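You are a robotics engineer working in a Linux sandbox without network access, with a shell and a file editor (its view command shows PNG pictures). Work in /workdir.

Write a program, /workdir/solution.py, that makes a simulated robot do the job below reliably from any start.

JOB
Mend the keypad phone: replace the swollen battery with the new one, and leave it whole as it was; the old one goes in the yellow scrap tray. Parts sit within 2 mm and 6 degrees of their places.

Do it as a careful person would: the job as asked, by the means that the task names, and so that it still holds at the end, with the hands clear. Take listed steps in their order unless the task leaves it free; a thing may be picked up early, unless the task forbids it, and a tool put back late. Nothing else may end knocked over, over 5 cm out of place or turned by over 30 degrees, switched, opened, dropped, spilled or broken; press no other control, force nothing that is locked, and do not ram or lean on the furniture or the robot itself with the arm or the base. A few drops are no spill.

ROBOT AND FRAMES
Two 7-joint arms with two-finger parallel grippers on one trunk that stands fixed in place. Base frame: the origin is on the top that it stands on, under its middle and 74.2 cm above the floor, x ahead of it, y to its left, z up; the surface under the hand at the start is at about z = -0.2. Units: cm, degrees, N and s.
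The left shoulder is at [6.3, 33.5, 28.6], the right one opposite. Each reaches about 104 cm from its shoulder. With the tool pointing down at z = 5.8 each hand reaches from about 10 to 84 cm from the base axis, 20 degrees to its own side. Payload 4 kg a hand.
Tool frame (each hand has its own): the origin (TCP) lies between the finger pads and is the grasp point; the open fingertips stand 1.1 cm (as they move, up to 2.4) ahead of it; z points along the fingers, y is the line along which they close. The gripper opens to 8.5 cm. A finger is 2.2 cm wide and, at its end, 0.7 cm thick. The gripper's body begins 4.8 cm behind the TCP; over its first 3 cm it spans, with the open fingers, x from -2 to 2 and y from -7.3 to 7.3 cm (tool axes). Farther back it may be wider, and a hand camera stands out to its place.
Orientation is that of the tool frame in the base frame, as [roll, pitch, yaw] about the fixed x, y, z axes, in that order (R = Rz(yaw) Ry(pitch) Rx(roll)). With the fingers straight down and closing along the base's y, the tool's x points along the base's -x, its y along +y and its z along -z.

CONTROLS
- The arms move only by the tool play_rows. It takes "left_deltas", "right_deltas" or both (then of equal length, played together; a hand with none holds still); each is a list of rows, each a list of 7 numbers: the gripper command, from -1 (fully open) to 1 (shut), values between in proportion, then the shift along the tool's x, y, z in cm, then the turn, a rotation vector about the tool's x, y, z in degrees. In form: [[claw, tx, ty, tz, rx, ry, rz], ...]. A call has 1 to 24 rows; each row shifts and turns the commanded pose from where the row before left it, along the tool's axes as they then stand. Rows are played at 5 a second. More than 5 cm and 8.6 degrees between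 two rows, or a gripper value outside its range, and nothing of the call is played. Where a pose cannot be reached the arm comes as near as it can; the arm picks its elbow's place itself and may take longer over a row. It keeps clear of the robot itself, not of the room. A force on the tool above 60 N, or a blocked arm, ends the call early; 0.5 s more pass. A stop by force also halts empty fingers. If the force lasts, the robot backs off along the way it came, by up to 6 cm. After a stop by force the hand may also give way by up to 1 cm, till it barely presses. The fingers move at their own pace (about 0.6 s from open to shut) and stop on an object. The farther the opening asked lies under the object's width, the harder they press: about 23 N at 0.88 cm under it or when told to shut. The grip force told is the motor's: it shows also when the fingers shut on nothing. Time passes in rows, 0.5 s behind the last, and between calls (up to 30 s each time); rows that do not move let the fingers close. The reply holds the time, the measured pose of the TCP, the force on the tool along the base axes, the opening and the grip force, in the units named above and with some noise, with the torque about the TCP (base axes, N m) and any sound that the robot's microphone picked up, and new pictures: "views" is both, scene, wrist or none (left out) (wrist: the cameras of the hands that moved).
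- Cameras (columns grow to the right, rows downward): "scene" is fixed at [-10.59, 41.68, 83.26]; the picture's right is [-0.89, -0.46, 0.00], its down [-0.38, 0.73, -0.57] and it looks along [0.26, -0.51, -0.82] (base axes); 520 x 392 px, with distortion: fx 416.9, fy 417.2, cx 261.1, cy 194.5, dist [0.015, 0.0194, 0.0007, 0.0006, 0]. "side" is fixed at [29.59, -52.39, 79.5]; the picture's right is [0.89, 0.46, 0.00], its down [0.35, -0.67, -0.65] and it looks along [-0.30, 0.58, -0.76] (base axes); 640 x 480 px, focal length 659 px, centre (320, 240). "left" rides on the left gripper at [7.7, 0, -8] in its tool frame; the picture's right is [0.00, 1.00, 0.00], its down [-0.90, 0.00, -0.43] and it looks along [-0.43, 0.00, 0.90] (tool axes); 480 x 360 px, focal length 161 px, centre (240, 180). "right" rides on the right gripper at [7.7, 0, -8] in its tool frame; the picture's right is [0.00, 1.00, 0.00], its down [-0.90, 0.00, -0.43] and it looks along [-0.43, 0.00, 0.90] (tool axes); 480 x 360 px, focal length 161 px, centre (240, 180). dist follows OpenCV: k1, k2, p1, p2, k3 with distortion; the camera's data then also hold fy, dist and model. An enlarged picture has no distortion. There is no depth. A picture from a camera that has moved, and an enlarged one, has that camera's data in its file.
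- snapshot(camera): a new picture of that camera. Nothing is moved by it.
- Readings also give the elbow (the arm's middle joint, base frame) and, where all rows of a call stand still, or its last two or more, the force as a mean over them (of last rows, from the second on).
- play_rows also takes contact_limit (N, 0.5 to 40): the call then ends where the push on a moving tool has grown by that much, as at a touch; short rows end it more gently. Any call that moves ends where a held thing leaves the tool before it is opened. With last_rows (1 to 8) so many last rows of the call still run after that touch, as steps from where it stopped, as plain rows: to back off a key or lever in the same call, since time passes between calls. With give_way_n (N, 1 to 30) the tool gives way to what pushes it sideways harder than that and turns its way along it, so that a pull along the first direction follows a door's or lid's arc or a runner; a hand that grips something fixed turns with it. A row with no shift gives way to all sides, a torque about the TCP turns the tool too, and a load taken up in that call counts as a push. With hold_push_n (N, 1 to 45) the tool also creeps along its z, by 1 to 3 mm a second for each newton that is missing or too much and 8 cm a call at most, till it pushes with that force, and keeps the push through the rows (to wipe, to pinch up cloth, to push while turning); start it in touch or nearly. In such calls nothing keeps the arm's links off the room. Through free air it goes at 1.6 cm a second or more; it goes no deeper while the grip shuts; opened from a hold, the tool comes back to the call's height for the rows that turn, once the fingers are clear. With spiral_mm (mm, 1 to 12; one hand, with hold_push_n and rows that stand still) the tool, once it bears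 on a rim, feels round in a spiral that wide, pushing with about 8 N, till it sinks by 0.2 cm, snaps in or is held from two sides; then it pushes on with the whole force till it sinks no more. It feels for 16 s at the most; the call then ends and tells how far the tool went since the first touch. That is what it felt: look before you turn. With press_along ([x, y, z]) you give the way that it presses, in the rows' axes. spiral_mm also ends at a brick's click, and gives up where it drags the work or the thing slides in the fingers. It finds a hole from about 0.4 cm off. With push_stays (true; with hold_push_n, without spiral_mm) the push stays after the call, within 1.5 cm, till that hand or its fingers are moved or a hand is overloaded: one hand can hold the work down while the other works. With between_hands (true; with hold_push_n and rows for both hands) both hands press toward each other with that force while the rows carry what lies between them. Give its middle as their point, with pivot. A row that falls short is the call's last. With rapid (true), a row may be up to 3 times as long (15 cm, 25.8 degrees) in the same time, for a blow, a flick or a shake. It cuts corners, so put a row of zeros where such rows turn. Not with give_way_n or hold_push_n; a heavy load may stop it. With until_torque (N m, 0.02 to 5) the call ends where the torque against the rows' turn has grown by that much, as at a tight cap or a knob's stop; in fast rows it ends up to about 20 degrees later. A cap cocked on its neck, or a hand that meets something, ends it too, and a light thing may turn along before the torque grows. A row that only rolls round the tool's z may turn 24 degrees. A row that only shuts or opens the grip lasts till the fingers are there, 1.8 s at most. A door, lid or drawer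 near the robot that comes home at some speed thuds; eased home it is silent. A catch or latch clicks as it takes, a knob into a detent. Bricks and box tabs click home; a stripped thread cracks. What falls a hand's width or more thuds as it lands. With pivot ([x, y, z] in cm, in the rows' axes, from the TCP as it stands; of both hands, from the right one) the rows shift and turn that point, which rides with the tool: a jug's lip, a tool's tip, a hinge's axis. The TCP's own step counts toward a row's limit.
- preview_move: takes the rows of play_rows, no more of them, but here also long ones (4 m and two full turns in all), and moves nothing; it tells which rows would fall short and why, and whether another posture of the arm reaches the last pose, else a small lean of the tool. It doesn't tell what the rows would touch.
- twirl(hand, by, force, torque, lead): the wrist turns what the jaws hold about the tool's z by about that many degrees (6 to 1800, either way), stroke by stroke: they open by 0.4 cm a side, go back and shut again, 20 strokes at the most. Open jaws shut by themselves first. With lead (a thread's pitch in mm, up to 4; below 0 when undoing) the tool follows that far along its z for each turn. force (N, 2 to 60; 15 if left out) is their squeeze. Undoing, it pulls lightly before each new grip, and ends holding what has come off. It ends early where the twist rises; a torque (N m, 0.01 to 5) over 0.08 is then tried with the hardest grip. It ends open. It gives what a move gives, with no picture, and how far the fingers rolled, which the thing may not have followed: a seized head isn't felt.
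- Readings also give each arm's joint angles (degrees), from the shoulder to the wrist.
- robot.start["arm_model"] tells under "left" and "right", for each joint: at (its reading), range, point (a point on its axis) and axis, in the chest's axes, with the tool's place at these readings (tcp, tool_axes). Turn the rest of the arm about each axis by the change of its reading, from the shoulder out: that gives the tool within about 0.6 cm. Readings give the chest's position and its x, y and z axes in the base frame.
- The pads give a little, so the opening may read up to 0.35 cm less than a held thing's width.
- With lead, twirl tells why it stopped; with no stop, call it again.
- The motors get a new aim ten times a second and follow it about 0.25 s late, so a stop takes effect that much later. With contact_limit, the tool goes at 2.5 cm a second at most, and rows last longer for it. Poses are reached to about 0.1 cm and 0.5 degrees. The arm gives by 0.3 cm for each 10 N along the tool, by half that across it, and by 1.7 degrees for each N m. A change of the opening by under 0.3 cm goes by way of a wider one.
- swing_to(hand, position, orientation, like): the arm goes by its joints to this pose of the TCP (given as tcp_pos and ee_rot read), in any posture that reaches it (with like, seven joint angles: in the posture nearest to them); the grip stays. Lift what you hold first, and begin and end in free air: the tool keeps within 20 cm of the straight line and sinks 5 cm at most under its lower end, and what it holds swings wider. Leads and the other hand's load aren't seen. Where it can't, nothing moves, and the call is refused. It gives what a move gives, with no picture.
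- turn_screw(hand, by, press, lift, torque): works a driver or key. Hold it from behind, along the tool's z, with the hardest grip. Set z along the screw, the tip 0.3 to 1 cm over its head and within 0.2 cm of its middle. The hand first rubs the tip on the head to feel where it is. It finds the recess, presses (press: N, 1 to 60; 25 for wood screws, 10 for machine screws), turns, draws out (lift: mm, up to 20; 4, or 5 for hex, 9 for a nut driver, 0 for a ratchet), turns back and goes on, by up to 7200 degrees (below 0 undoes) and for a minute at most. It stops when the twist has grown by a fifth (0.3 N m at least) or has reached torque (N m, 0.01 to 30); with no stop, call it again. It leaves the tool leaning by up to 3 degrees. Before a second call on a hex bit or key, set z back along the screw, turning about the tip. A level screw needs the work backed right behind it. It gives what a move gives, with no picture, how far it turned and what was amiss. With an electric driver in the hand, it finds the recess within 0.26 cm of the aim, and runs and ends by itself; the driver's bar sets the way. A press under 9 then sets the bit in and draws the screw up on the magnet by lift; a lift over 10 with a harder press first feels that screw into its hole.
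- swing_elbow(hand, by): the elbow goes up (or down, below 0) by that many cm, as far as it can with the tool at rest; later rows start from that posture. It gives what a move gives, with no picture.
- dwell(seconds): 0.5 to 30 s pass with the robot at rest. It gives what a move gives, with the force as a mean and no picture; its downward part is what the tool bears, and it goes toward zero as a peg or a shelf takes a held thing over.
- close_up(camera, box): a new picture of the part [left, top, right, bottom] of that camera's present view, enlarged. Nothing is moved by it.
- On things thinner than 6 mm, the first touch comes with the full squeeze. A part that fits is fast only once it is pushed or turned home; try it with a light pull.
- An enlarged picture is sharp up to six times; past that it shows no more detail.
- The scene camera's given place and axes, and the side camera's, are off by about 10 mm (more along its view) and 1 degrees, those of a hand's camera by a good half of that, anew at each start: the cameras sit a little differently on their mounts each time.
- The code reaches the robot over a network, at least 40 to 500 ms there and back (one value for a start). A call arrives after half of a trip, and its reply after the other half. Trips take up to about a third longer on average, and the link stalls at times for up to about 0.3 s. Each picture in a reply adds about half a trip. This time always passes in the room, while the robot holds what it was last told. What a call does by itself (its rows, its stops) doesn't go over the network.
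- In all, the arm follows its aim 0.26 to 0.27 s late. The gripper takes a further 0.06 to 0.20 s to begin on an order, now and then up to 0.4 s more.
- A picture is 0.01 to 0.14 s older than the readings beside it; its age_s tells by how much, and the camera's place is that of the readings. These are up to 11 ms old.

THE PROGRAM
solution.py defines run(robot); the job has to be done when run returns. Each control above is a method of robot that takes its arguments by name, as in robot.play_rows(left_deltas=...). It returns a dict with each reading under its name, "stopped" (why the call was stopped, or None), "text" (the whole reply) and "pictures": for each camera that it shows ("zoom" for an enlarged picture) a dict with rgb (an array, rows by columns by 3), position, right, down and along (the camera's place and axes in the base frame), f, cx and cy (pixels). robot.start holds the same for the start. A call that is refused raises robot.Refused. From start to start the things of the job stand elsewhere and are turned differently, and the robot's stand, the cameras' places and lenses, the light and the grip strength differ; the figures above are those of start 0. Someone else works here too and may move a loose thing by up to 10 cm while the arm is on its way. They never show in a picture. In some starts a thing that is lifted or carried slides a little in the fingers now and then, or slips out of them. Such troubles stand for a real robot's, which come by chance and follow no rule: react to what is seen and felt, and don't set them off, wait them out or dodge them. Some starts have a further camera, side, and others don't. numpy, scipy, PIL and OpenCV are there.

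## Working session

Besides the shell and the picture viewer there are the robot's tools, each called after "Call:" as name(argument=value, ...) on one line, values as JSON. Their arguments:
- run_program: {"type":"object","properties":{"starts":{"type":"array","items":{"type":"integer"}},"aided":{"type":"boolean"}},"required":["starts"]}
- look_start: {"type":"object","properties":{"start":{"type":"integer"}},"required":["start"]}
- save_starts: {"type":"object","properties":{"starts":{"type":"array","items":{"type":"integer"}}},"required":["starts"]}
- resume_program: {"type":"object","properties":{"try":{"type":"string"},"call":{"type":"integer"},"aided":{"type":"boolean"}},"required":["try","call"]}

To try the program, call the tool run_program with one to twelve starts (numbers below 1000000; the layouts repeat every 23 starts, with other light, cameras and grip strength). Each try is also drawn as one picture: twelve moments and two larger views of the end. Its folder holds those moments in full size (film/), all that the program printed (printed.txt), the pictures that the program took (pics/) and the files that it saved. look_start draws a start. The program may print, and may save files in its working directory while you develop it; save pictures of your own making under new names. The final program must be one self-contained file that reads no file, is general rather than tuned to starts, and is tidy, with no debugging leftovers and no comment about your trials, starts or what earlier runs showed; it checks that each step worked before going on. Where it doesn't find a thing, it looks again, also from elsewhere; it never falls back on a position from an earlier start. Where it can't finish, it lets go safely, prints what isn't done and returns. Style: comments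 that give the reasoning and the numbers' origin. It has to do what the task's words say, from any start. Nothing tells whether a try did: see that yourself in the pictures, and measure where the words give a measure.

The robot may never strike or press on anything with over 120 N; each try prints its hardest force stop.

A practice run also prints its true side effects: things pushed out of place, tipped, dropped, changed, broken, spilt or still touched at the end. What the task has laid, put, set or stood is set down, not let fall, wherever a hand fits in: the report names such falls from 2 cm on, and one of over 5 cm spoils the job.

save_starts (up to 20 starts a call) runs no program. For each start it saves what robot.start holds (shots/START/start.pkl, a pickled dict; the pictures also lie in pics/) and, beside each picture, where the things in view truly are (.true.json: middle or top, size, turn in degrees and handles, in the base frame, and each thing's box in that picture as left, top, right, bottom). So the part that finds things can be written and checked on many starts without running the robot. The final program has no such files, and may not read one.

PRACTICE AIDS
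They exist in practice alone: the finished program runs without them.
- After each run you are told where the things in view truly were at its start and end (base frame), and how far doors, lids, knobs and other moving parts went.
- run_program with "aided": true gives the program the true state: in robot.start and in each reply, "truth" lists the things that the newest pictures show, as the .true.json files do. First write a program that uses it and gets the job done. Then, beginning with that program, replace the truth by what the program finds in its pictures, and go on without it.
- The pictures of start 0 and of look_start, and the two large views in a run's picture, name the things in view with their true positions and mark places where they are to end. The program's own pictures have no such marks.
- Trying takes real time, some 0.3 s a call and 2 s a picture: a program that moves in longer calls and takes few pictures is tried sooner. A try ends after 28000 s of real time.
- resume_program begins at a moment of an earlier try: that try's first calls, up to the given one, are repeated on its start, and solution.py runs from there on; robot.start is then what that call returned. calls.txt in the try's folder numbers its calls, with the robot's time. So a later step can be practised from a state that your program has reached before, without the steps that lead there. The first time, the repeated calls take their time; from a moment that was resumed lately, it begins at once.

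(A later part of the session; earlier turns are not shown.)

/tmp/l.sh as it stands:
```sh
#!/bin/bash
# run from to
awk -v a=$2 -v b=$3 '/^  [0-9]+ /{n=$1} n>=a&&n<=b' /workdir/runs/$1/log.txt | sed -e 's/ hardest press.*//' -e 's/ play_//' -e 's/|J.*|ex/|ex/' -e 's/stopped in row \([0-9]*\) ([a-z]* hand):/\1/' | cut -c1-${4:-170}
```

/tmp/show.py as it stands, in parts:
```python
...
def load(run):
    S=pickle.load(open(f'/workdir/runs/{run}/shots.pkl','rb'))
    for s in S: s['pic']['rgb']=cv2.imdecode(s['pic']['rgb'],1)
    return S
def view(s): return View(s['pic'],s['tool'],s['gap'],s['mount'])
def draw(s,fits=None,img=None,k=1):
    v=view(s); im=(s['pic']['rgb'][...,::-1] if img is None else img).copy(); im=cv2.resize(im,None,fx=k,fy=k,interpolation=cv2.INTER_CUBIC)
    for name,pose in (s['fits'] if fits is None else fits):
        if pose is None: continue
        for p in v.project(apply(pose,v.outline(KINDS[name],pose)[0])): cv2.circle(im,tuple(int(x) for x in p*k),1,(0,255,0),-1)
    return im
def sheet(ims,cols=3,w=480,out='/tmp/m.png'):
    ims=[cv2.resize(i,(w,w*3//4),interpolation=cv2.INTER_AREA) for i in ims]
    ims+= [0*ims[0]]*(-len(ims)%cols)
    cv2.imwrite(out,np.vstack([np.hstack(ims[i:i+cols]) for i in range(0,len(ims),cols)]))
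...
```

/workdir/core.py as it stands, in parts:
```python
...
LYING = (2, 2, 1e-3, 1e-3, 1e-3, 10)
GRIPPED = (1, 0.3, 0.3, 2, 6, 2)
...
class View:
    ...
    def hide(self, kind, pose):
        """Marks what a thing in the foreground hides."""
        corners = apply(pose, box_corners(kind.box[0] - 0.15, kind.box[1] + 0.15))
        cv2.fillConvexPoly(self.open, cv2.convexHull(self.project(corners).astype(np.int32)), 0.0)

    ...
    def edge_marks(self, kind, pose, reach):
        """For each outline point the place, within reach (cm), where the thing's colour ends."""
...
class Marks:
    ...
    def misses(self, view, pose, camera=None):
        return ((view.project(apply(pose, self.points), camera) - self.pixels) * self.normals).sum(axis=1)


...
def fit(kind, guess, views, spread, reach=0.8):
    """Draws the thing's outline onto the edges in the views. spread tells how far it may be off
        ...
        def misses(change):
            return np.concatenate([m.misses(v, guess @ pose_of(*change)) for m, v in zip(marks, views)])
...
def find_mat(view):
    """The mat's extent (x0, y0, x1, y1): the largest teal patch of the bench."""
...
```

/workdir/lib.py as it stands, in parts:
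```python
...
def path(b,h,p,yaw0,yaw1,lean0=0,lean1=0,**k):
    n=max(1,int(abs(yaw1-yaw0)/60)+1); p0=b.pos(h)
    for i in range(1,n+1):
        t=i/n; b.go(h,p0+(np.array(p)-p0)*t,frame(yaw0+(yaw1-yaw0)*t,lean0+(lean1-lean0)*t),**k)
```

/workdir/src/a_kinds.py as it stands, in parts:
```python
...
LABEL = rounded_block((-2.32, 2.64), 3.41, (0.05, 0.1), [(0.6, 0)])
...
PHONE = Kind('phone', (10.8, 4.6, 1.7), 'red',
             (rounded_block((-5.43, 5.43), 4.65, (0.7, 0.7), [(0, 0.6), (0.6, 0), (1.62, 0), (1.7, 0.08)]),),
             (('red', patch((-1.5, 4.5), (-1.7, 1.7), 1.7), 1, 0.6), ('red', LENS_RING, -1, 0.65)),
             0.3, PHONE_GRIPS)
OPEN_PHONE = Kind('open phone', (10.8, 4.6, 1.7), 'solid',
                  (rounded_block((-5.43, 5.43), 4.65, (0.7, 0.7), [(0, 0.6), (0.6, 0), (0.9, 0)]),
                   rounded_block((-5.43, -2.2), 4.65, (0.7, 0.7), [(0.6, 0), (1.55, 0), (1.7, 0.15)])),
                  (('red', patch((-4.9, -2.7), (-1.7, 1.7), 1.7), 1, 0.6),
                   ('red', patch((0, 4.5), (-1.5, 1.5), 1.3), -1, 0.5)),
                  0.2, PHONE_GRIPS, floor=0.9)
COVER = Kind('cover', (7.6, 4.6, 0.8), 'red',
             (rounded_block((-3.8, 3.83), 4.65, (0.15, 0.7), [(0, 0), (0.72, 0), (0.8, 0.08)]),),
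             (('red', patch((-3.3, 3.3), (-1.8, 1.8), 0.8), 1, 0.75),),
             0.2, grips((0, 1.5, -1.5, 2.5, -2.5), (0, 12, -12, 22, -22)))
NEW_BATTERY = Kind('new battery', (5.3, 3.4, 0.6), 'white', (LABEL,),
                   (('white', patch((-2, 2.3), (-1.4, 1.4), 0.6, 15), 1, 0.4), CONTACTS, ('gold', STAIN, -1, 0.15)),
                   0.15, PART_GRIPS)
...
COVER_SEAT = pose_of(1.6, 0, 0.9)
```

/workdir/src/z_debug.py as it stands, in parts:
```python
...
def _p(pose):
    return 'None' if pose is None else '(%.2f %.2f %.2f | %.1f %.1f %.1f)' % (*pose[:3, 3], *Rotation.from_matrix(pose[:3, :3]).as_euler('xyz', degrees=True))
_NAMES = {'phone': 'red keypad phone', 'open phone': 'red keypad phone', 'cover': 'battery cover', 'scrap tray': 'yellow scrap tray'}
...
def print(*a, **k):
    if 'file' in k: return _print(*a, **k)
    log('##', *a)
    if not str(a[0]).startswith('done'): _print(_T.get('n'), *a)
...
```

View /tmp/m.png

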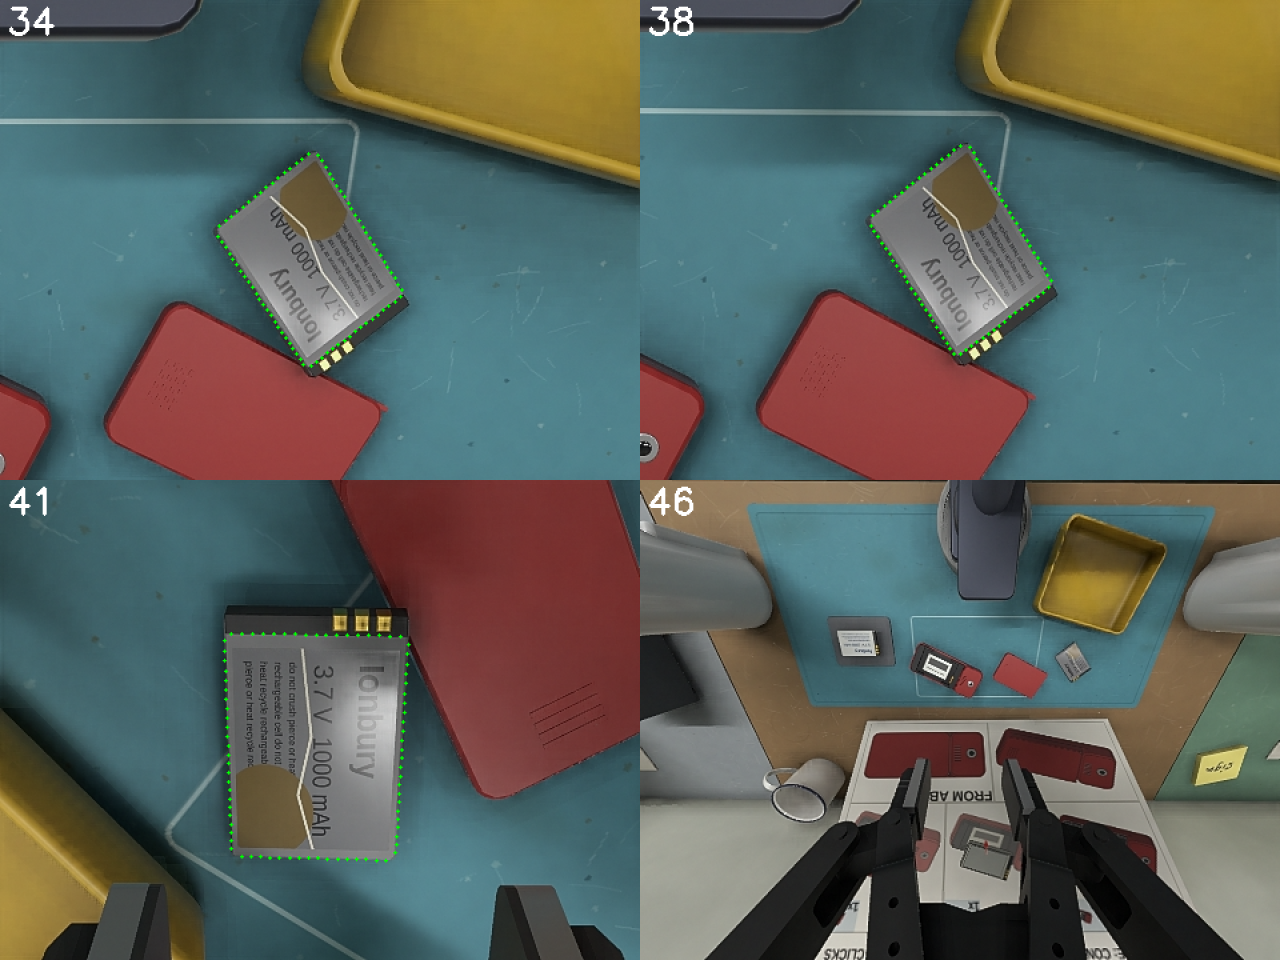

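```bash
cd /workdir; /tmp/l.sh 030_start62 76 92 170; echo; /tmp/l.sh 030_start62 126 198 190 | grep -v "LOOK"
```

```text
  76 145s l 18.12 -1.46 4.29 | -179.9 33.1 65.6 |F 1.1 |g 2.65 0.1 |ex 27 
  77 149s l 19.31 11.45 19.47 | 179.8 33.0 65.7 |F -0.4 |g 2.65 0.0 |ex 8 
  78 153s l swing 28.02 35.05 27.06 | -179.8 -0.2 0.2 |F -0.6 |g 2.65 0.1 |ex 0 
  79 159s r 15.42 -7.53 4.7 | 179.9 -0.3 -114.6 |F 0.7 |g 4.62 29.3 |ex 16 
  80 165s r 17.53 12.37 5.99 | 180.0 -0.3 -130.9 |F 0.0 |g 4.62 29.6 |ex 17 
  81 169s r 1.15 12.36 6.05 | -179.7 -0.1 -144.3 |F -0.1 |g 4.62 29.4 |ex 6 
  82 174s r 1.11 12.35 3.33 | 179.7 -0.2 -144.8 |F 0.7 |g 4.62 29.9 |ex 6 
  83 176s r 1.17 12.43 2.95 | 179.7 -0.2 -144.8 |F 0.4 |g 4.62 29.7 |ex 6 
  84 177s r 1.23 12.36 2.62 | -179.7 -0.1 -144.3 |F 0.1 |g 4.62 29.4 |ex 6 
  85 178s r 1.17 12.44 2.4 | 179.8 -0.2 -144.8 |F 0.2 |g 4.62 29.4 |ex 6 
  86 180s r 1.17 12.44 2.4 | 179.8 -0.2 -144.8 |F 0.7 |g 4.62 29.2 |ex 6 3 touch
    LOWER -0.009986114235911003 0.0s
  87 181s r 1.17 12.43 2.39 | 179.8 -0.2 -144.3 |F 0.4 |g 5.52 0.1 |ex 6 
  88 183s r 1.23 12.47 8.46 | 179.7 -0.2 -144.3 |F 0.2 |g 5.52 0.0 |ex 7 
  89 LOOK #25 cover
    SEE cover (2.42 13.26 0.06 | -0.0 -0.0 -144.1) TRUE (2.4 13.3 0.0 | tilt 0 yaw -144.0) match 1.00 signs [1.]
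    FIT cover (2.44 13.28 0.00 | -0.0 0.0 -144.1) from (2.42 13.26 0.00 | 0.0 0.0 -144.1) TRUE (2.4 13.3 0.0 | tilt 0 yaw -144.0) match 1.00 shows 0.25
## done: take the cover off
  90 187s r 16.87 -2.01 25.95 | -179.8 0.1 179.8 |F -0.6 |g 5.52 0.0 |ex 8 
  91 LOOK #26 scrap tray
    SEE scrap tray (13.54 13.34 -0.01 | 0.0 -0.0 93.1) TRUE (13.5 13.3 0.0 | tilt 0 yaw -87.0) match 0.97 signs [0.94]
    FIT scrap tray (13.54 13.33 -0.00 | 0.0 -0.0 93.1) from (13.54 13.34 0.00 | 0.0 0.0 93.1) TRUE (13.5 13.3 0.0 | tilt 0 yaw -87.0) match 0.97 shows 0.49
  92 LOOK #27 open phone
    SEE open phone (16.53 -4.69 0.36 | 0.0 0.0 -114.2) TRUE (16.6 -4.7 0.0 | tilt 0 yaw -114.0) match 1.00 signs [0.96 0.28]
    FIT open phone (16.60 -4.74 0.00 | 0.0 -0.0 -114.7) from (16.53 -4.69 0.00 | 0.0 0.0 -114.2) TRUE (16.6 -4.7 0.0 | tilt 0 yaw -114.0) match 0.99 shows 0.22

  126 256s l 12.54 -17.04 3.7 | -179.9 -0.1 -89.7 |F 0.6 |g 3.41 29.4 |ex 6 
  127 257s l 12.56 -17.07 4.4 | -179.9 -0.2 -89.7 |F -0.1 |g 3.41 29.9 |ex 6 
  128 260s l 15.02 -8.23 4.65 | -179.9 -0.2 -114.6 |F -0.3 |g 3.41 29.8 |ex 10 
    FIT new battery (15.07 -8.41 2.22 | 0.3 3.0 -114.9) from (15.05 -8.30 2.19 | 0.0 -0.1 -114.9) TRUE (15.0 -8.2 2.2 | tilt 0 yaw -115.0) match 1.00 shows 0.15
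  130 262s l 15.07 -8.25 5.27 | -179.9 -0.2 -114.6 |F 0.6 |g 3.41 29.8 |ex 10 
  131 264s l 16.01 -5.78 4.75 | 179.6 -3.0 -114.3 |F -0.8 |g 3.41 30.0 |ex 13 
    FIT open phone (16.71 -4.80 0.00 | 0.0 0.0 -113.7) from (16.71 -4.72 0.00 | 0.0 -0.0 -114.7) TRUE (16.6 -4.7 0.0 | tilt 0 yaw -114.0) match 0.72 shows -1.00
  133 266s l 16.17 -5.77 4.2 | -180.0 -3.2 -113.9 |F -0.2 |g 3.41 30.0 |ex 13 
  134 267s l 16.19 -5.81 3.9 | 179.9 -3.1 -113.6 |F 0.4 |g 3.41 30.1 |ex 12 3 touch
    LOWER 0.5800585866876595 0.0s
  135 269s l 16.19 -5.83 3.88 | 179.8 -2.8 -113.5 |F 6.3 |g 3.41 29.8 |ex 13 
    PRESS_HOME 0.5600585866876595 0.0s
  136 270s l 16.18 -5.81 4.36 | 179.9 -3.1 -113.6 |F -0.6 |g 3.41 30.2 |ex 13 
  137 272s l 15.1 -8.14 4.71 | 179.9 -3.0 -113.5 |F 0.0 |g 3.41 30.4 |ex 12 
    FIT new battery (15.11 -8.41 2.31 | 0.3 0.2 -113.8) from (15.10 -8.42 2.29 | 0.1 0.2 -113.8) TRUE (15.1 -8.2 2.1 | tilt 3 yaw -113.0) match 1.00 shows 0.15
  139 273s l 15.11 -8.13 5.35 | 179.9 -3.1 -113.6 |F 0.5 |g 3.41 29.7 |ex 11 
  140 275s l 16.17 -5.8 4.75 | 179.5 -2.9 -113.0 |F -0.2 |g 3.41 30.3 |ex 13 
    FIT open phone (16.69 -4.81 0.00 | 0.0 0.0 -114.0) from (16.71 -4.80 0.00 | 0.0 0.0 -113.7) TRUE (16.6 -4.7 0.0 | tilt 0 yaw -114.0) match 0.83 shows -1.00
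  142 277s l 16.17 -5.84 4.15 | 179.3 -3.4 -113.5 |F -0.3 |g 3.41 30.0 |ex 13 
  143 278s l 16.05 -5.92 3.9 | 180.0 -3.1 -113.5 |F -0.1 |g 3.41 29.4 |ex 13 
  144 279s l 16.16 -5.86 3.64 | 179.4 -3.4 -113.6 |F -0.6 |g 3.41 29.7 |ex 14 
  145 281s l 16.12 -5.83 3.55 | 179.4 -3.4 -113.6 |F 0.3 |g 3.41 29.8 |ex 13 3 touch
    LOWER 0.25176610252999776 0.0s
  146 282s l 16.13 -5.86 3.51 | 179.5 -3.0 -113.9 |F 8.1 |g 3.41 29.5 |ex 14 
    PRESS_HOME 0.21176610252999772 0.0s
  147 284s l 16.13 -5.83 4.39 | 179.5 -3.3 -114.0 |F 1.4 |g 3.41 29.8 |ex 13 
  148 285s l 15.08 -8.21 4.61 | 179.7 -2.8 -113.5 |F 0.5 |g 3.41 29.9 |ex 12 
    FIT new battery (15.12 -8.45 2.19 | 0.2 0.4 -113.9) from (15.09 -8.47 2.21 | 0.1 0.4 -113.8) TRUE (15.1 -8.2 2.0 | tilt 3 yaw -113.0) match 1.00 shows 0.15
  150 287s l 15.1 -8.2 5.32 | 179.7 -2.9 -113.5 |F 0.0 |g 3.41 29.7 |ex 12 
  151 288s l 16.05 -5.85 4.64 | 179.4 -3.2 -113.5 |F -0.2 |g 3.41 30.0 |ex 13 
    FIT open phone (16.82 -4.43 0.00 | 0.0 0.0 -113.7) from (16.69 -4.81 0.00 | 0.0 0.0 -114.0) TRUE (16.7 -4.5 0.0 | tilt 0 yaw -114.0) match 0.77 shows -1.00
  153 290s l 16.1 -5.69 4.19 | 179.4 -3.2 -113.5 |F 0.9 |g 3.41 29.9 |ex 13 
  154 292s l 16.28 -5.51 3.94 | 179.4 -3.2 -113.5 |F 0.1 |g 3.41 29.8 |ex 13 
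  155 293s l 16.28 -5.53 3.93 | 179.5 -3.2 -113.0 |F 0.7 |g 3.41 29.7 |ex 13 3 touch
    LOWER 0.6129592563545376 0.0s
  156 294s l 16.28 -5.55 3.9 | 179.5 -2.9 -113.0 |F 7.7 |g 3.41 30.0 |ex 14 
    PRESS_HOME 0.5829592563545374 0.0s
  157 296s l 16.23 -5.54 4.41 | 179.5 -3.2 -113.1 |F 0.0 |g 3.41 29.4 |ex 13 
  158 297s l 15.22 -7.75 4.73 | 179.5 -3.2 -113.5 |F 0.0 |g 3.41 29.5 |ex 13 
    FIT new battery (15.22 -8.01 2.31 | 0.2 0.1 -113.9) from (15.25 -8.00 2.31 | 0.0 -0.0 -113.9) TRUE (15.2 -7.8 2.1 | tilt 3 yaw -113.0) match 1.00 shows 0.15
  160 299s l 15.21 -7.74 5.39 | 179.5 -3.2 -113.4 |F -0.7 |g 3.41 29.8 |ex 12 
  161 300s l 16.25 -5.5 4.62 | 179.4 -3.2 -113.4 |F 0.0 |g 3.41 29.9 |ex 13 
    FIT open phone (16.83 -4.46 0.00 | 0.0 0.0 -113.8) from (16.82 -4.43 0.00 | 0.0 0.0 -113.7) TRUE (16.7 -4.5 0.0 | tilt 0 yaw -114.0) match 0.74 shows -1.00
  163 302s l 16.28 -5.53 4.28 | 179.3 -3.7 -113.4 |F -0.6 |g 3.41 30.6 |ex 13 
  164 304s l 16.19 -5.55 3.92 | 179.5 -3.2 -113.5 |F -0.3 |g 3.41 29.8 |ex 14 
  165 305s l 16.21 -5.56 3.92 | 179.5 -3.2 -113.4 |F 0.1 |g 3.41 29.9 |ex 14 3 touch
    LOWER 0.6023077318768704 0.0s
  166 307s l 16.21 -5.6 3.89 | 179.6 -2.9 -113.4 |F 8.4 |g 3.41 30.4 |ex 13 
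    PRESS_HOME 0.5723077318768706 0.0s
## the new battery stays on the rim of the bay
  167 308s l 16.22 -5.6 3.9 | 179.5 -3.2 -113.4 |F -0.4 |g 3.41 29.2 |ex 13 2 touch
    LOWER 1.4814196346154027 0.0s
  168 309s l 16.23 -5.6 3.89 | 179.0 -3.0 -113.4 |F 0.4 |g 4.27 0.0 |ex 14 
  169 311s l 16.48 -5.27 9.91 | 179.2 -3.1 -113.4 |F -0.5 |g 4.27 0.1 |ex 13 
  170 313s l 16.99 2.05 25.96 | -179.7 -0.1 180.0 |F -0.1 |g 4.27 0.2 |ex 9 
    SEE open phone (16.69 -4.43 0.34 | 0.0 0.0 -114.2) TRUE (16.7 -4.5 0.0 | tilt 0 yaw -114.0) match 1.00 signs [0.96 0.31]
    FIT open phone (16.78 -4.54 0.00 | 0.0 -0.0 -114.3) from (16.69 -4.43 0.00 | 0.0 0.0 -114.2) TRUE (16.7 -4.5 0.0 | tilt 0 yaw -114.0) match 0.92 shows 0.19
    SEE new battery (16.25 -5.74 0.78 | 0.0 0.0 -114.1) TRUE (16.1 -5.7 0.9 | tilt 4 yaw -113.0) match 1.00 signs [0.98 0.92 0.  ]
    FIT new battery (16.23 -5.72 0.90 | 0.0 0.0 -114.3) from (16.25 -5.74 0.90 | 0.0 0.0 -114.1) TRUE (16.1 -5.7 0.9 | tilt 4 yaw -113.0) match 1.00 shows 0.15
## done: put the new battery in
  173 316s l 19.9 1.99 21.95 | 179.7 0.1 -179.9 |F 0.2 |g 4.27 0.1 |ex 11 
  174 323s l swing 27.99 35.0 26.97 | 179.7 0.0 -0.2 |F 0.6 |g 4.27 0.1 |ex 0 
  175 324s r 28.06 -35.0 26.98 | -179.8 0.1 0.1 |F 0.1 |g 8.49 0.1 |ex 0 
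  176 331s r swing 16.99 -1.97 26.03 | 180.0 0.1 180.0 |F -0.1 |g 8.49 0.1 |ex 8 
  177 332s r 17.01 -1.99 26.0 | 180.0 0.0 179.9 |F -0.6 |g 8.49 0.0 |ex 8 
    SEE open phone (16.55 -4.58 0.36 | 0.0 0.0 -114.1) TRUE (16.7 -4.5 0.0 | tilt 0 yaw -114.0) match 1.00 signs [0.96 0.32]
    FIT open phone (16.62 -4.62 0.00 | 0.0 -0.0 -114.6) from (16.55 -4.58 0.00 | 0.0 0.0 -114.1) TRUE (16.7 -4.5 0.0 | tilt 0 yaw -114.0) match 1.00 shows 0.18
    SEE cover (2.36 13.24 0.25 | 4.0 0.1 -144.0) TRUE (2.4 13.3 0.0 | tilt 0 yaw -144.0) match 1.00 signs [1.]
    PLAN ('right', '(0.00 0.00 2.37 | 180.0 0.0 0.0)', '(15.95 -6.08 0.90 | 0.0 -0.0 -114.6)') 0.4s
  180 335s r 17.01 -1.99 26.01 | 180.0 0.0 179.9 |F 0.0 |g 5.72 0.0 |ex 8 
  181 339s r 1.91 13.53 8.42 | -176.0 -0.1 -144.0 |F 0.9 |g 5.72 0.1 |ex 6 
    SEE cover (2.40 13.28 0.07 | -0.0 -0.0 -144.1) TRUE (2.4 13.3 0.0 | tilt 0 yaw -144.0) match 0.99 signs [1.]
    FIT cover (2.43 13.29 0.00 | 0.0 0.0 -144.2) from (2.40 13.28 0.00 | 0.0 0.0 -144.1) TRUE (2.4 13.3 0.0 | tilt 0 yaw -144.0) match 1.00 shows 0.25
  183 342s r 2.46 13.39 3.92 | 180.0 -0.2 -144.0 |F 0.2 |g 5.72 0.0 |ex 7 
  184 343s r 2.45 13.38 3.85 | 179.9 0.4 -144.0 |F 0.5 |g 5.72 0.0 |ex 7 
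  185 346s r 2.39 13.18 2.38 | 180.0 0.0 -144.3 |F 0.7 |g 5.72 0.1 |ex 7 
  186 347s r 2.39 13.18 2.39 | 180.0 0.0 -144.3 |F -0.7 |g 5.72 0.0 |ex 7 
  187 348s r 2.41 13.33 2.28 | 180.0 0.0 -144.3 |F -0.4 |g 5.72 0.0 |ex 7 
  188 349s r 2.41 13.33 2.28 | 180.0 0.0 -144.3 |F 0.2 |g 3.65 0.0 |ex 7 
## the fingers closed to 3.65 cm, not on the cover
  189 350s r 2.41 13.33 2.28 | 180.0 0.0 -144.3 |F -1.0 |g 5.5 0.0 |ex 7 
  190 352s r 2.39 13.37 8.41 | 179.9 0.0 -144.3 |F -1.0 |g 5.5 0.1 |ex 7 
  191 356s r 17.16 -1.97 25.97 | -179.8 -0.2 180.0 |F 0.3 |g 5.5 0.0 |ex 8 
    SEE open phone (16.55 -4.54 0.36 | 0.0 0.0 -114.1) TRUE (16.7 -4.5 0.0 | tilt 0 yaw -114.0) match 1.00 signs [0.96 0.31]
    FIT open phone (16.62 -4.59 0.00 | 0.0 -0.0 -114.5) from (16.55 -4.54 0.00 | 0.0 0.0 -114.1) TRUE (16.7 -4.5 0.0 | tilt 0 yaw -114.0) match 0.99 shows 0.19
    SEE cover None TRUE (0.9 6.9 0.0 | tilt 0 yaw -143.0) 
  194 359s r 16.94 -1.91 25.94 | 179.9 0.2 -179.8 |F -0.7 |g 5.5 0.1 |ex 8 
    SEE cover (0.75 7.12 -0.54 | 0.0 -0.0 -142.8) TRUE (0.9 6.9 0.0 | tilt 0 yaw -143.0) match 0.66 signs [0.85]
    FIT cover (0.85 6.91 -0.00 | 0.0 -0.0 -142.7) from (0.75 7.12 0.00 | 0.0 0.0 -142.8) TRUE (0.9 6.9 0.0 | tilt 0 yaw -143.0) match 0.61 shows 0.09
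    PLAN None 0.1s
## no hand has room to move the cover
  197 362s r 16.95 -2.09 26.05 | 179.9 0.2 -179.9 |F -0.2 |g 5.5 0.2 |ex 8 
    SEE open phone (16.58 -4.56 0.36 | 0.0 0.0 -114.1) TRUE (16.7 -4.5 0.0 | tilt 0 yaw -114.0) match 1.00 signs [0.96 0.32]
    FIT open phone (16.65 -4.60 0.00 | 0.0 -0.0 -114.5) from (16.58 -4.56 0.00 | 0.0 0.0 -114.1) TRUE (16.7 -4.5 0.0 | tilt 0 yaw -114.0) match 1.00 shows 0.18
```

```bash
cd /workdir; /tmp/l.sh 030_start57 76 90 170; echo; /tmp/l.sh 030_start57 155 168 190 | grep -v "LOOK"; cat > /tmp/q.py <<'E'
import sys; sys.path.insert(0,'/tmp')
from show import *
import glob
for r in sorted(glob.glob('/workdir/runs/030*')):
    S=load(r.split('/')[-1]); out=[]
    for s in S[:16]:
        if s['kind'] is None: out.append(np.round(find_mat(view(s)),1))
    print(r[-2:],out[0],out[-1])
E
python3 /tmp/q.py
```

```text
  76 143s l 19.48 11.65 19.18 | 179.8 32.9 64.7 |F 0.0 |g 2.63 0.1 |ex 9 
  77 146s l swing 28.0 34.96 27.01 | 179.8 -0.1 0.2 |F -0.3 |g 2.63 0.1 |ex -1 
  78 153s r 15.21 -7.3 4.76 | 179.7 -0.1 -115.5 |F -0.3 |g 4.6 25.7 |ex 16 
  79 158s r 16.9 15.55 6.14 | 179.9 0.1 -101.2 |F -0.7 |g 4.6 25.2 |ex 20 
  80 162s r 0.11 16.39 5.09 | 180.0 0.6 -85.2 |F 0.2 |g 4.6 25.1 |ex 12 
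  81 166s r 0.09 16.51 3.36 | 180.0 0.6 -85.2 |F -0.1 |g 4.6 24.8 |ex 12 
  82 167s r 0.17 16.59 3.04 | 179.9 -0.1 -85.7 |F -0.3 |g 4.6 25.1 |ex 12 
  83 168s r 0.13 16.43 2.75 | -180.0 0.6 -85.8 |F 0.3 |g 4.6 24.9 |ex 11 
  84 169s r 0.1 16.49 2.49 | 180.0 0.6 -85.2 |F 0.2 |g 4.6 24.6 |ex 11 
  85 171s r 0.02 16.58 2.48 | 179.6 0.3 -85.2 |F 0.1 |g 4.6 25.0 |ex 12 3 touch
    LOWER 0.04002254504349079 0.0s
  86 172s r 0.07 16.54 2.47 | 179.9 -0.1 -85.2 |F 1.1 |g 5.54 0.1 |ex 12 
  87 174s r 0.14 16.52 8.5 | 179.9 -0.1 -85.2 |F 0.0 |g 5.54 0.2 |ex 12 
  88 LOOK #25 cover
    SEE cover (-0.20 18.24 0.06 | 0.0 -0.0 -85.6) TRUE (-0.1 18.1 0.0 | tilt 0 yaw -86.0) match 1.00 signs [1.]
    FIT cover (-0.20 18.27 0.00 | 0.0 0.0 -85.6) from (-0.20 18.24 0.00 | 0.0 0.0 -85.6) TRUE (-0.1 18.1 0.0 | tilt 0 yaw -86.0) match 1.00 shows 0.25
## done: take the cover off
  89 179s r 16.98 -2.15 25.9 | 179.6 0.0 179.8 |F 0.3 |g 5.54 0.0 |ex 9 
  90 LOOK #26 scrap tray
    SEE scrap tray (9.99 14.94 -0.17 | -0.0 -0.0 80.1) TRUE (10.1 14.7 0.0 | tilt 0 yaw -100.0) match 0.96 signs [0.91]
    FIT scrap tray (9.96 14.84 -0.00 | -0.0 0.0 80.0) from (9.99 14.94 0.00 | 0.0 0.0 80.1) TRUE (10.1 14.7 0.0 | tilt 0 yaw -100.0) match 0.89 shows 0.47

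  155 286s r swing 16.97 -2.06 26.03 | -179.9 0.2 179.8 |F 0.6 |g 8.49 0.0 |ex 8 
  156 287s r 17.01 -1.94 25.92 | 179.7 -0.1 -179.8 |F -0.1 |g 8.49 0.1 |ex 8 
    SEE open phone (16.52 -4.30 0.40 | 0.0 0.0 -116.8) TRUE (16.7 -4.4 0.0 | tilt 0 yaw -117.0) match 1.00 signs [0.96 0.31]
    FIT open phone (16.60 -4.36 0.00 | 0.0 -0.0 -117.3) from (16.52 -4.30 0.00 | 0.0 0.0 -116.8) TRUE (16.7 -4.4 0.0 | tilt 0 yaw -117.0) match 0.98 shows 0.19
    SEE cover (-0.29 18.56 -0.33 | 0.0 0.0 -85.6) TRUE (-0.1 18.1 0.0 | tilt 0 yaw -86.0) match 0.94 signs [1.]
    FIT cover (-0.19 18.36 -0.00 | 0.0 -0.0 -85.7) from (-0.29 18.56 0.00 | 0.0 0.0 -85.6) TRUE (-0.1 18.1 0.0 | tilt 0 yaw -86.0) match 0.96 shows 0.25
    PLAN ('right', '(0.00 0.00 2.37 | 180.0 0.0 0.0)', '(15.87 -5.78 0.90 | 0.0 -0.0 -117.3)') 0.3s
  159 290s r 17.01 -1.93 25.92 | 179.7 -0.1 -179.8 |F 0.6 |g 5.74 0.1 |ex 8 
  160 295s r -0.14 18.11 8.28 | 179.8 -0.4 -85.7 |F -0.5 |g 5.74 0.1 |ex 9 
    SEE cover (-0.17 18.23 0.06 | 0.0 -0.0 -85.6) TRUE (-0.1 18.1 0.0 | tilt 0 yaw -86.0) match 0.98 signs [1.]
    FIT cover (-0.17 18.25 0.00 | 0.0 0.0 -85.6) from (-0.17 18.23 0.00 | 0.0 0.0 -85.6) TRUE (-0.1 18.1 0.0 | tilt 0 yaw -86.0) match 1.00 shows 0.25
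  162 298s r -0.24 18.37 3.79 | -179.8 -0.1 -85.7 |F 0.2 |g 5.74 0.1 |ex 9 
  163 301s r -0.12 18.31 2.5 | 179.9 0.4 -85.7 |F 0.4 |g 5.74 0.0 |ex 9 
  164 302s r -0.14 18.28 2.47 | 179.9 0.4 -85.7 |F 0.5 |g 5.74 0.0 |ex 9 
  165 303s r -0.15 18.28 2.47 | -179.8 0.0 -85.7 |F 0.2 |g 4.59 24.9 |ex 9 
## there is no free way for the cover
  166 304s r -0.15 18.28 2.47 | -179.8 0.0 -85.7 |F 1.0 |g 4.59 25.0 |ex 9 3 touch
    LOWER 0.00011785171755640533 0.0s
  167 306s r -0.15 18.28 2.46 | -179.8 -0.1 -85.7 |F 0.1 |g 5.52 0.0 |ex 9 
  168 308s r -0.06 18.18 8.55 | -179.8 0.0 -85.7 |F -0.5 |g 5.52 0.1 |ex 10 
53 [ -2.5 -28.   23.   27. ] [ -2.8 -28.   22.8  27.8]
54 [ -3.5 -28.5  22.8  28.5] [ -3.  -28.   22.8  27.8]
55 [ -2.2 -27.8  23.2  27.8] [ -2.8 -27.8  23.   27.8]
56 [ -3.2 -29.2  22.8  27.2] [ -2.8 -27.8  22.8  27.8]
57 [ -3.  -27.8  22.2  27.8] [ -3.  -28.   22.5  27.8]
58 [ -3.  -28.2  22.8  28. ] [ -2.8 -27.8  22.5  28. ]
59 [ -2.5 -26.5  22.8  28. ] [ -2.8 -27.8  22.8  28. ]
60 [ -3.2 -28.2  23.   29. ] [ -2.8 -27.8  22.8  28. ]
61 [ -3.  -26.8  22.   27.8] [ -2.8 -28.   22.8  27.8]
62 [ -3.8 -28.2  22.5  29. ] [ -2.8 -27.8  22.8  28. ]
63 [ -3.8 -29.5  22.5  27.5] [ -2.8 -28.   22.8  27.5]
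74 [ -3.5 -28.5  22.   26.8] [ -2.8 -28.   22.8  27.5]
```

```bash
cd /workdir; grep -n "LOOK" runs/030_start62/log.txt | sed -n 34,48p; for r in runs/030_*; do echo $r $(grep -A1 -E "FIT new battery.*match 1.00|PRESS_HOME" $r/log.txt | grep -E "PRESS_HOME" | cut -c16-20); done; grep -h "FIT new battery" runs/030_*/log.txt | grep " 2\.[0-9]* |" | cut -c1-170
```

```text
167:  113 LOOK #33 scrap tray
176:  119 LOOK #34 open phone
179:  120 LOOK #35 new battery
185:  123 LOOK #36 new battery
193:  129 LOOK #37 new battery
197:  132 LOOK #38 open phone
206:  138 LOOK #39 new battery
210:  141 LOOK #40 open phone
221:  149 LOOK #41 new battery
225:  152 LOOK #42 open phone
235:  159 LOOK #43 new battery
239:  162 LOOK #44 open phone
253:  171 LOOK #45 open phone
256:  172 LOOK #46 new battery
265:  178 LOOK #47 open phone
runs/030_start53 0.131 0.044
runs/030_start54 0.143 0.035
runs/030_start55 0.189 -0.00
runs/030_start56 0.080 0.008
runs/030_start57 0.555 0.190
runs/030_start58
runs/030_start59 0.194 0.015
runs/030_start60 0.105 0.033
runs/030_start61 0.145 0.073
runs/030_start62 0.560 0.211 0.582 0.572
runs/030_start63 0.129 0.016
runs/030_start74
    FIT new battery (15.33 -8.20 2.35 | 0.5 3.5 -114.7) from (15.20 -8.11 2.31 | 0.2 0.0 -114.7) TRUE (15.3 -8.0 2.3 | tilt 0 yaw -114.0) match 1.02 shows 0.15
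    FIT new battery (14.52 -8.16 2.34 | 0.6 3.2 -117.6) from (14.65 -8.06 2.34 | 0.3 0.0 -118.0) TRUE (14.7 -7.9 2.3 | tilt 1 yaw -118.0) match 1.00 shows 0.15
    FIT new battery (14.87 -8.55 2.45 | 0.4 3.5 -116.0) from (14.76 -8.42 2.42 | -0.1 0.0 -115.8) TRUE (14.8 -8.2 2.4 | tilt 1 yaw -116.0) match 1.02 shows 0.15
    FIT new battery (15.09 -8.63 2.30 | -0.2 2.9 -114.4) from (15.08 -8.51 2.29 | -0.0 0.1 -114.7) TRUE (15.1 -8.6 2.3 | tilt 0 yaw -115.0) match 1.00 shows 0.15
    FIT new battery (14.45 -8.19 2.21 | 0.4 2.9 -116.0) from (14.61 -8.11 2.26 | 0.4 -0.1 -116.4) TRUE (14.6 -8.0 2.1 | tilt 1 yaw -116.0) match 1.02 shows 0.15
    FIT new battery (14.58 -8.30 2.25 | -0.2 0.2 -116.2) from (14.62 -8.29 2.28 | -0.0 -0.0 -116.3) TRUE (14.8 -8.1 2.1 | tilt 3 yaw -117.0) match 1.00 shows 0.15
    FIT new battery (14.91 -8.42 2.39 | 0.0 3.0 -114.2) from (15.10 -8.29 2.32 | 0.1 -0.1 -114.3) TRUE (15.0 -8.4 2.3 | tilt 0 yaw -114.0) match 1.02 shows 0.15
    FIT new battery (15.19 -8.60 2.26 | -0.1 2.9 -114.9) from (15.05 -8.39 2.25 | -0.0 0.1 -114.4) TRUE (15.1 -8.5 2.2 | tilt 1 yaw -114.0) match 1.02 shows 0.15
    FIT new battery (15.05 -8.22 2.44 | -0.1 3.0 -116.6) from (14.88 -8.13 2.41 | -0.2 0.0 -116.1) TRUE (15.0 -8.0 2.4 | tilt 1 yaw -116.0) match 1.00 shows 0.15
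    FIT new battery (15.07 -8.41 2.22 | 0.3 3.0 -114.9) from (15.05 -8.30 2.19 | 0.0 -0.1 -114.9) TRUE (15.0 -8.2 2.2 | tilt 0 yaw -115.0) match 1.00 shows 0.15
    FIT new battery (15.11 -8.41 2.31 | 0.3 0.2 -113.8) from (15.10 -8.42 2.29 | 0.1 0.2 -113.8) TRUE (15.1 -8.2 2.1 | tilt 3 yaw -113.0) match 1.00 shows 0.15
    FIT new battery (15.12 -8.45 2.19 | 0.2 0.4 -113.9) from (15.09 -8.47 2.21 | 0.1 0.4 -113.8) TRUE (15.1 -8.2 2.0 | tilt 3 yaw -113.0) match 1.00 shows 0.15
    FIT new battery (15.22 -8.01 2.31 | 0.2 0.1 -113.9) from (15.25 -8.00 2.31 | 0.0 -0.0 -113.9) TRUE (15.2 -7.8 2.1 | tilt 3 yaw -113.0) match 1.00 shows 0.15
    FIT new battery (15.03 -8.47 2.27 | 0.3 3.0 -115.7) from (14.91 -8.40 2.26 | 0.1 -0.1 -116.1) TRUE (15.1 -8.2 2.2 | tilt 0 yaw -116.0) match 1.00 shows 0.15
```

```bash
cd /workdir; cat > /tmp/q.py <<'E'
import sys; sys.path.insert(0,'/tmp')
from show import *
S=load('030_start62')
ims=[draw(S[n],k=2) for n in (36,37,38,46)]
sheet(ims,cols=2,w=800)
E
python3 /tmp/q.py
```

```text
(no output)
```

View /tmp/m.png

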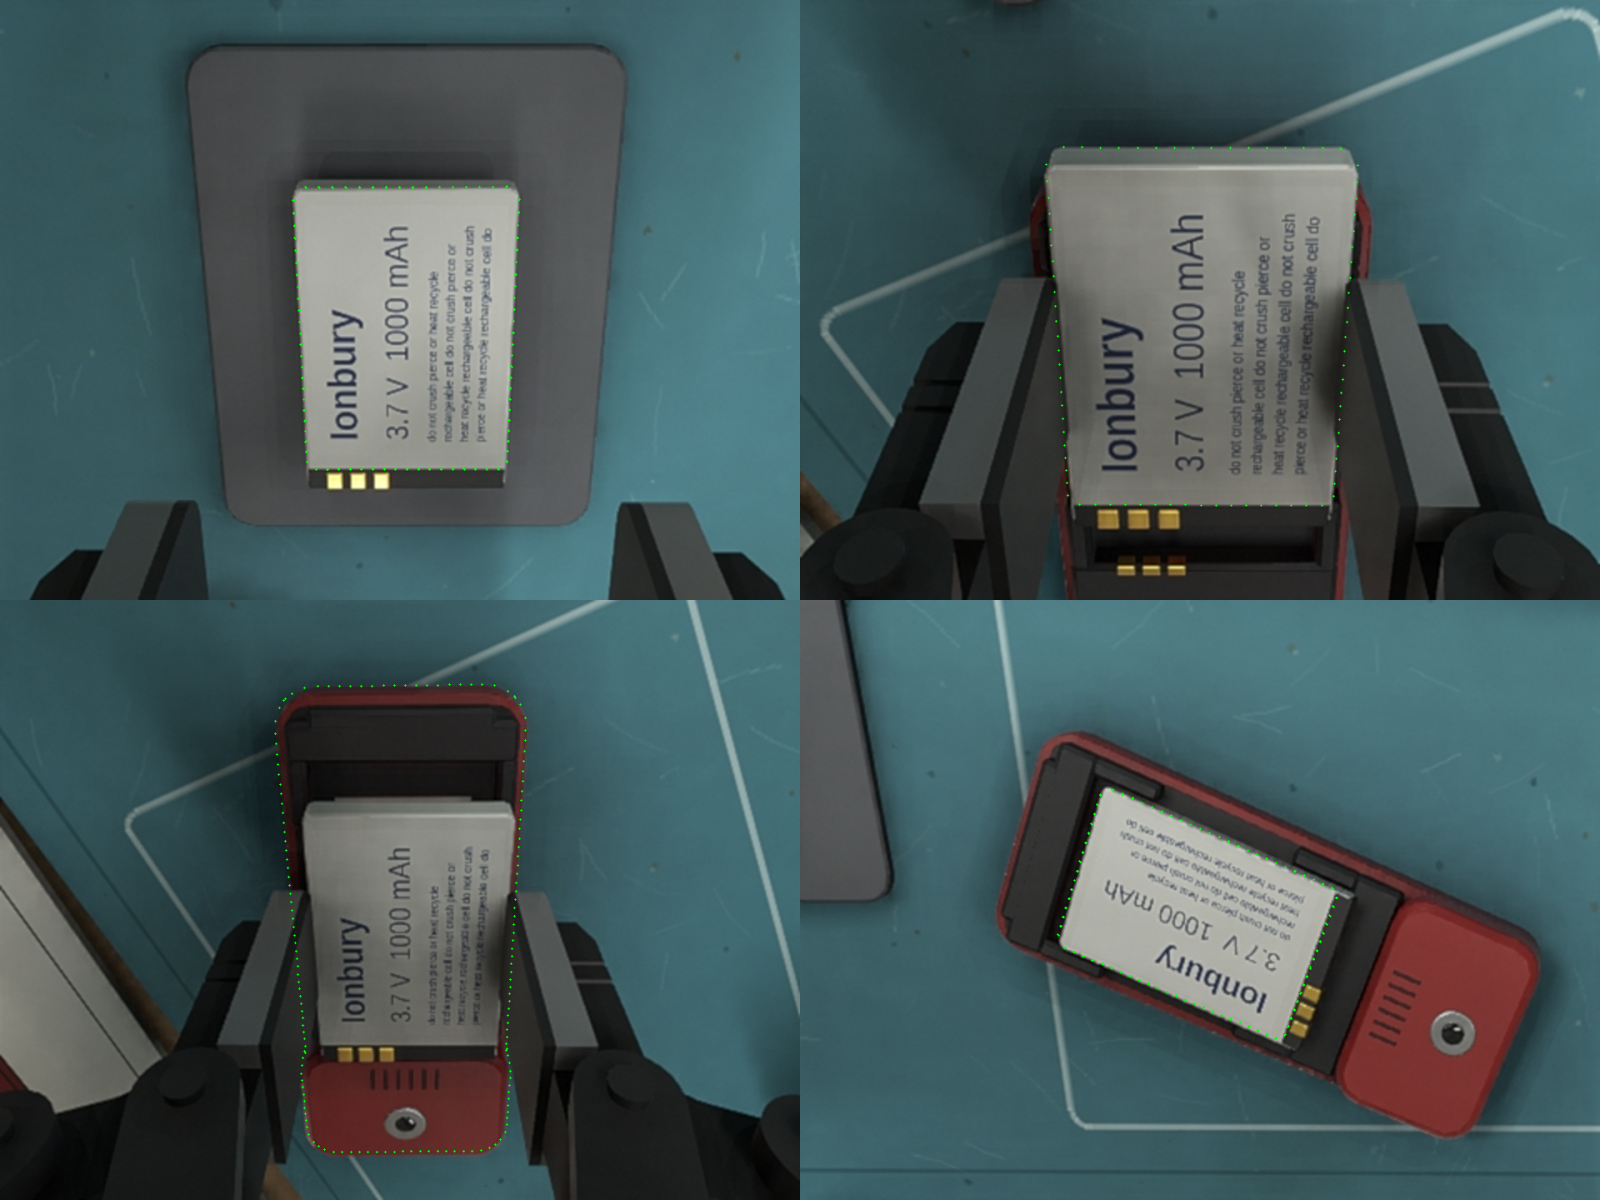

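```bash
cd /workdir; cat > /tmp/q.py <<'E'
import sys; sys.path.insert(0,'/tmp')
from show import *
import glob, dataclasses
np.set_printoptions(precision=2,suppress=True,linewidth=200)
def rel(a,b):
    d=np.linalg.inv(a)@b; return np.r_[d[:3,3],Rotation.from_matrix(d[:3,:3]).as_euler('xyz',degrees=True)]
for r in sorted(glob.glob('/workdir/runs/030*')+glob.glob('/workdir/runs/029*')):
    S=load(r.split('/')[-1]); name=r[-2:]
    for i,s in enumerate(S):
        if s['kind']=='new battery' and s['held']=='new battery':
            v=view(s); out=[]
            for x,z in ((2.6,0.0),(2.55,0.05),(2.64,0.1)):
                K=dataclasses.replace(NEW_BATTERY,blocks=(np.vstack([LABEL,[[x,1.6,z],[x,-1.6,z]]]),))
                p,m=fit(K,s['pose'],[v],GRIPPED,1.0); out+=[rel(s['pose'],p)[[0,1,2,4]],round(m,2)]
            print(name,i,'held',*out); break
    for i,s in enumerate(S):
        if s['held']=='cover' and s['kind'] in('phone','open phone'):
            v=view(s); cover=s['tool']@np.linalg.inv(s['grip']); 
            up=cover@np.linalg.inv(COVER_SEAT); p,m1=fit(PHONE,up,[v],(0.2,0.2,0.1,1,1,1),0.4)
            if s['kind']=='open phone': lying=s['pose']
            v.hide(COVER,cover); m3=fit(PHONE,up,[v],(0.2,0.2,0.1,1,1,1),0.4)[1]; m2=fit(OPEN_PHONE,lying,[v],LYING,0.6)[1]
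            print(name,i,'   hang' if s['kind']=='phone' else '   free','%.2f %.2f %.2f'%(m1,m3,m2), 'z %.2f'%up[2,3])
E
python3 /tmp/q.py
```

```text
46 37 held [-0.17  0.1  -0.06 -0.27] 1.0 [-0.11  0.11 -0.04  0.66] 1.0 [-0.16  0.11 -0.06 -0.13] 1.0
46 45    free 0.62 0.00 0.57 z 1.38
46 46    hang 0.97 1.00 0.43 z 0.90
49 37 held [-0.02  0.01 -0.01 -0.13] 1.0 [0.04 0.01 0.02 0.95] 1.0 [-0.01  0.01 -0.   -0.01] 1.0
49 45    free 0.57 0.00 0.58 z 1.20
49 46    hang 0.97 1.00 0.43 z 0.84
53 37 held [-0.14  0.15 -0.01 -0.22] 1.0 [-0.08  0.15  0.01  0.95] 1.02 [-0.13  0.15 -0.01 -0.08] 1.02
53 45    free 0.51 0.37 0.60 z 1.35
53 46    hang 0.97 0.97 0.44 z 0.86
54 44 held [-0.03 -0.07 -0.06 -0.41] 1.04 [ 0.03 -0.07 -0.04  0.69] 1.02 [-0.02 -0.07 -0.06 -0.18] 1.02
54 52    free 0.53 0.41 0.57 z 1.45
54 53    hang 0.97 0.90 0.44 z 0.86
54 55    free 0.97 0.57 0.00 z 1.38
55 37 held [-0.1   0.15 -0.02 -0.32] 1.04 [-0.04  0.15  0.01  0.83] 1.04 [-0.08  0.15 -0.01 -0.15] 1.04
55 45    free 0.62 0.00 0.58 z 1.42
55 46    hang 0.97 1.00 0.44 z 0.86
56 37 held [-0.05  0.07 -0.04 -0.46] 1.0 [ 0.01  0.06 -0.02  0.65] 1.0 [-0.04  0.07 -0.04 -0.39] 1.0
56 45    free 0.66 0.00 0.56 z 1.30
56 46    hang 0.98 0.97 0.43 z 0.80
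57 37 held [-0.02 -0.1  -0.09 -0.76] 1.0 [ 0.03 -0.1  -0.08  0.46] 1.0 [-0.01 -0.1  -0.09 -0.59] 1.0
59 46 held [ 0.04 -0.11  0.02 -0.66] 1.0 [ 0.1  -0.11  0.04  0.58] 1.02 [ 0.04 -0.11  0.02 -0.48] 1.0
59 54    free 0.60 0.00 0.50 z 1.41
59 55    hang 0.97 0.97 0.44 z 0.84
60 37 held [-0.03  0.2  -0.05 -0.82] 1.0 [ 0.03  0.21 -0.03  0.28] 1.02 [-0.02  0.2  -0.04 -0.68] 1.0
60 45    free 0.52 0.41 0.63 z 1.28
60 46    hang 0.98 0.93 0.44 z 0.89
61 37 held [-0.13  0.18 -0.02 -0.59] 0.98 [-0.07  0.18  0.01  0.55] 1.0 [-0.13  0.18 -0.02 -0.51] 0.98
61 45    free 0.67 0.00 0.58 z 1.44
61 46    hang 0.97 0.98 0.46 z 0.76
62 37 held [-0.06  0.05 -0.02 -0.33] 1.0 [-0.01  0.05 -0.    0.83] 1.0 [-0.06  0.05 -0.01 -0.25] 1.0
63 37 held [-0.14  0.13 -0.04 -0.44] 1.0 [-0.09  0.13 -0.02  0.69] 1.0 [-0.14  0.13 -0.04 -0.32] 1.0
63 45    free 0.61 0.44 0.65 z 1.28
63 46    hang 0.97 0.90 0.43 z 0.77
```

```bash
cd /workdir; cat > /tmp/q.py <<'E'
import sys; sys.path.insert(0,'/tmp')
from show import *
ims=[]
for r,i in (('030_start59',54),('030_start63',45)):
    s=load(r)[i]; v=view(s); v.hide(COVER,s['tool']@np.linalg.inv(s['grip']))
    p=s['fits'][-1][1]; m=v.edge_marks(OPEN_PHONE,p,0.12); im=draw(s,k=2)
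    for q,ms in zip(m.pixels,m.misses(v,p)): cv2.circle(im,tuple(int(2*x) for x in q),3,(255,0,0) if abs(ms)<.1 else (0,0,255),-1)
    ims+=[im, cv2.cvtColor((v.colours['solid']*(0.3+0.7*v.open)*255).astype(np.uint8),cv2.COLOR_GRAY2BGR)]
    print(m.looked_for,len(m.points))
sheet(ims,cols=2,w=720)
E
python3 /tmp/q.py
```

```text
52 51
50 50
```

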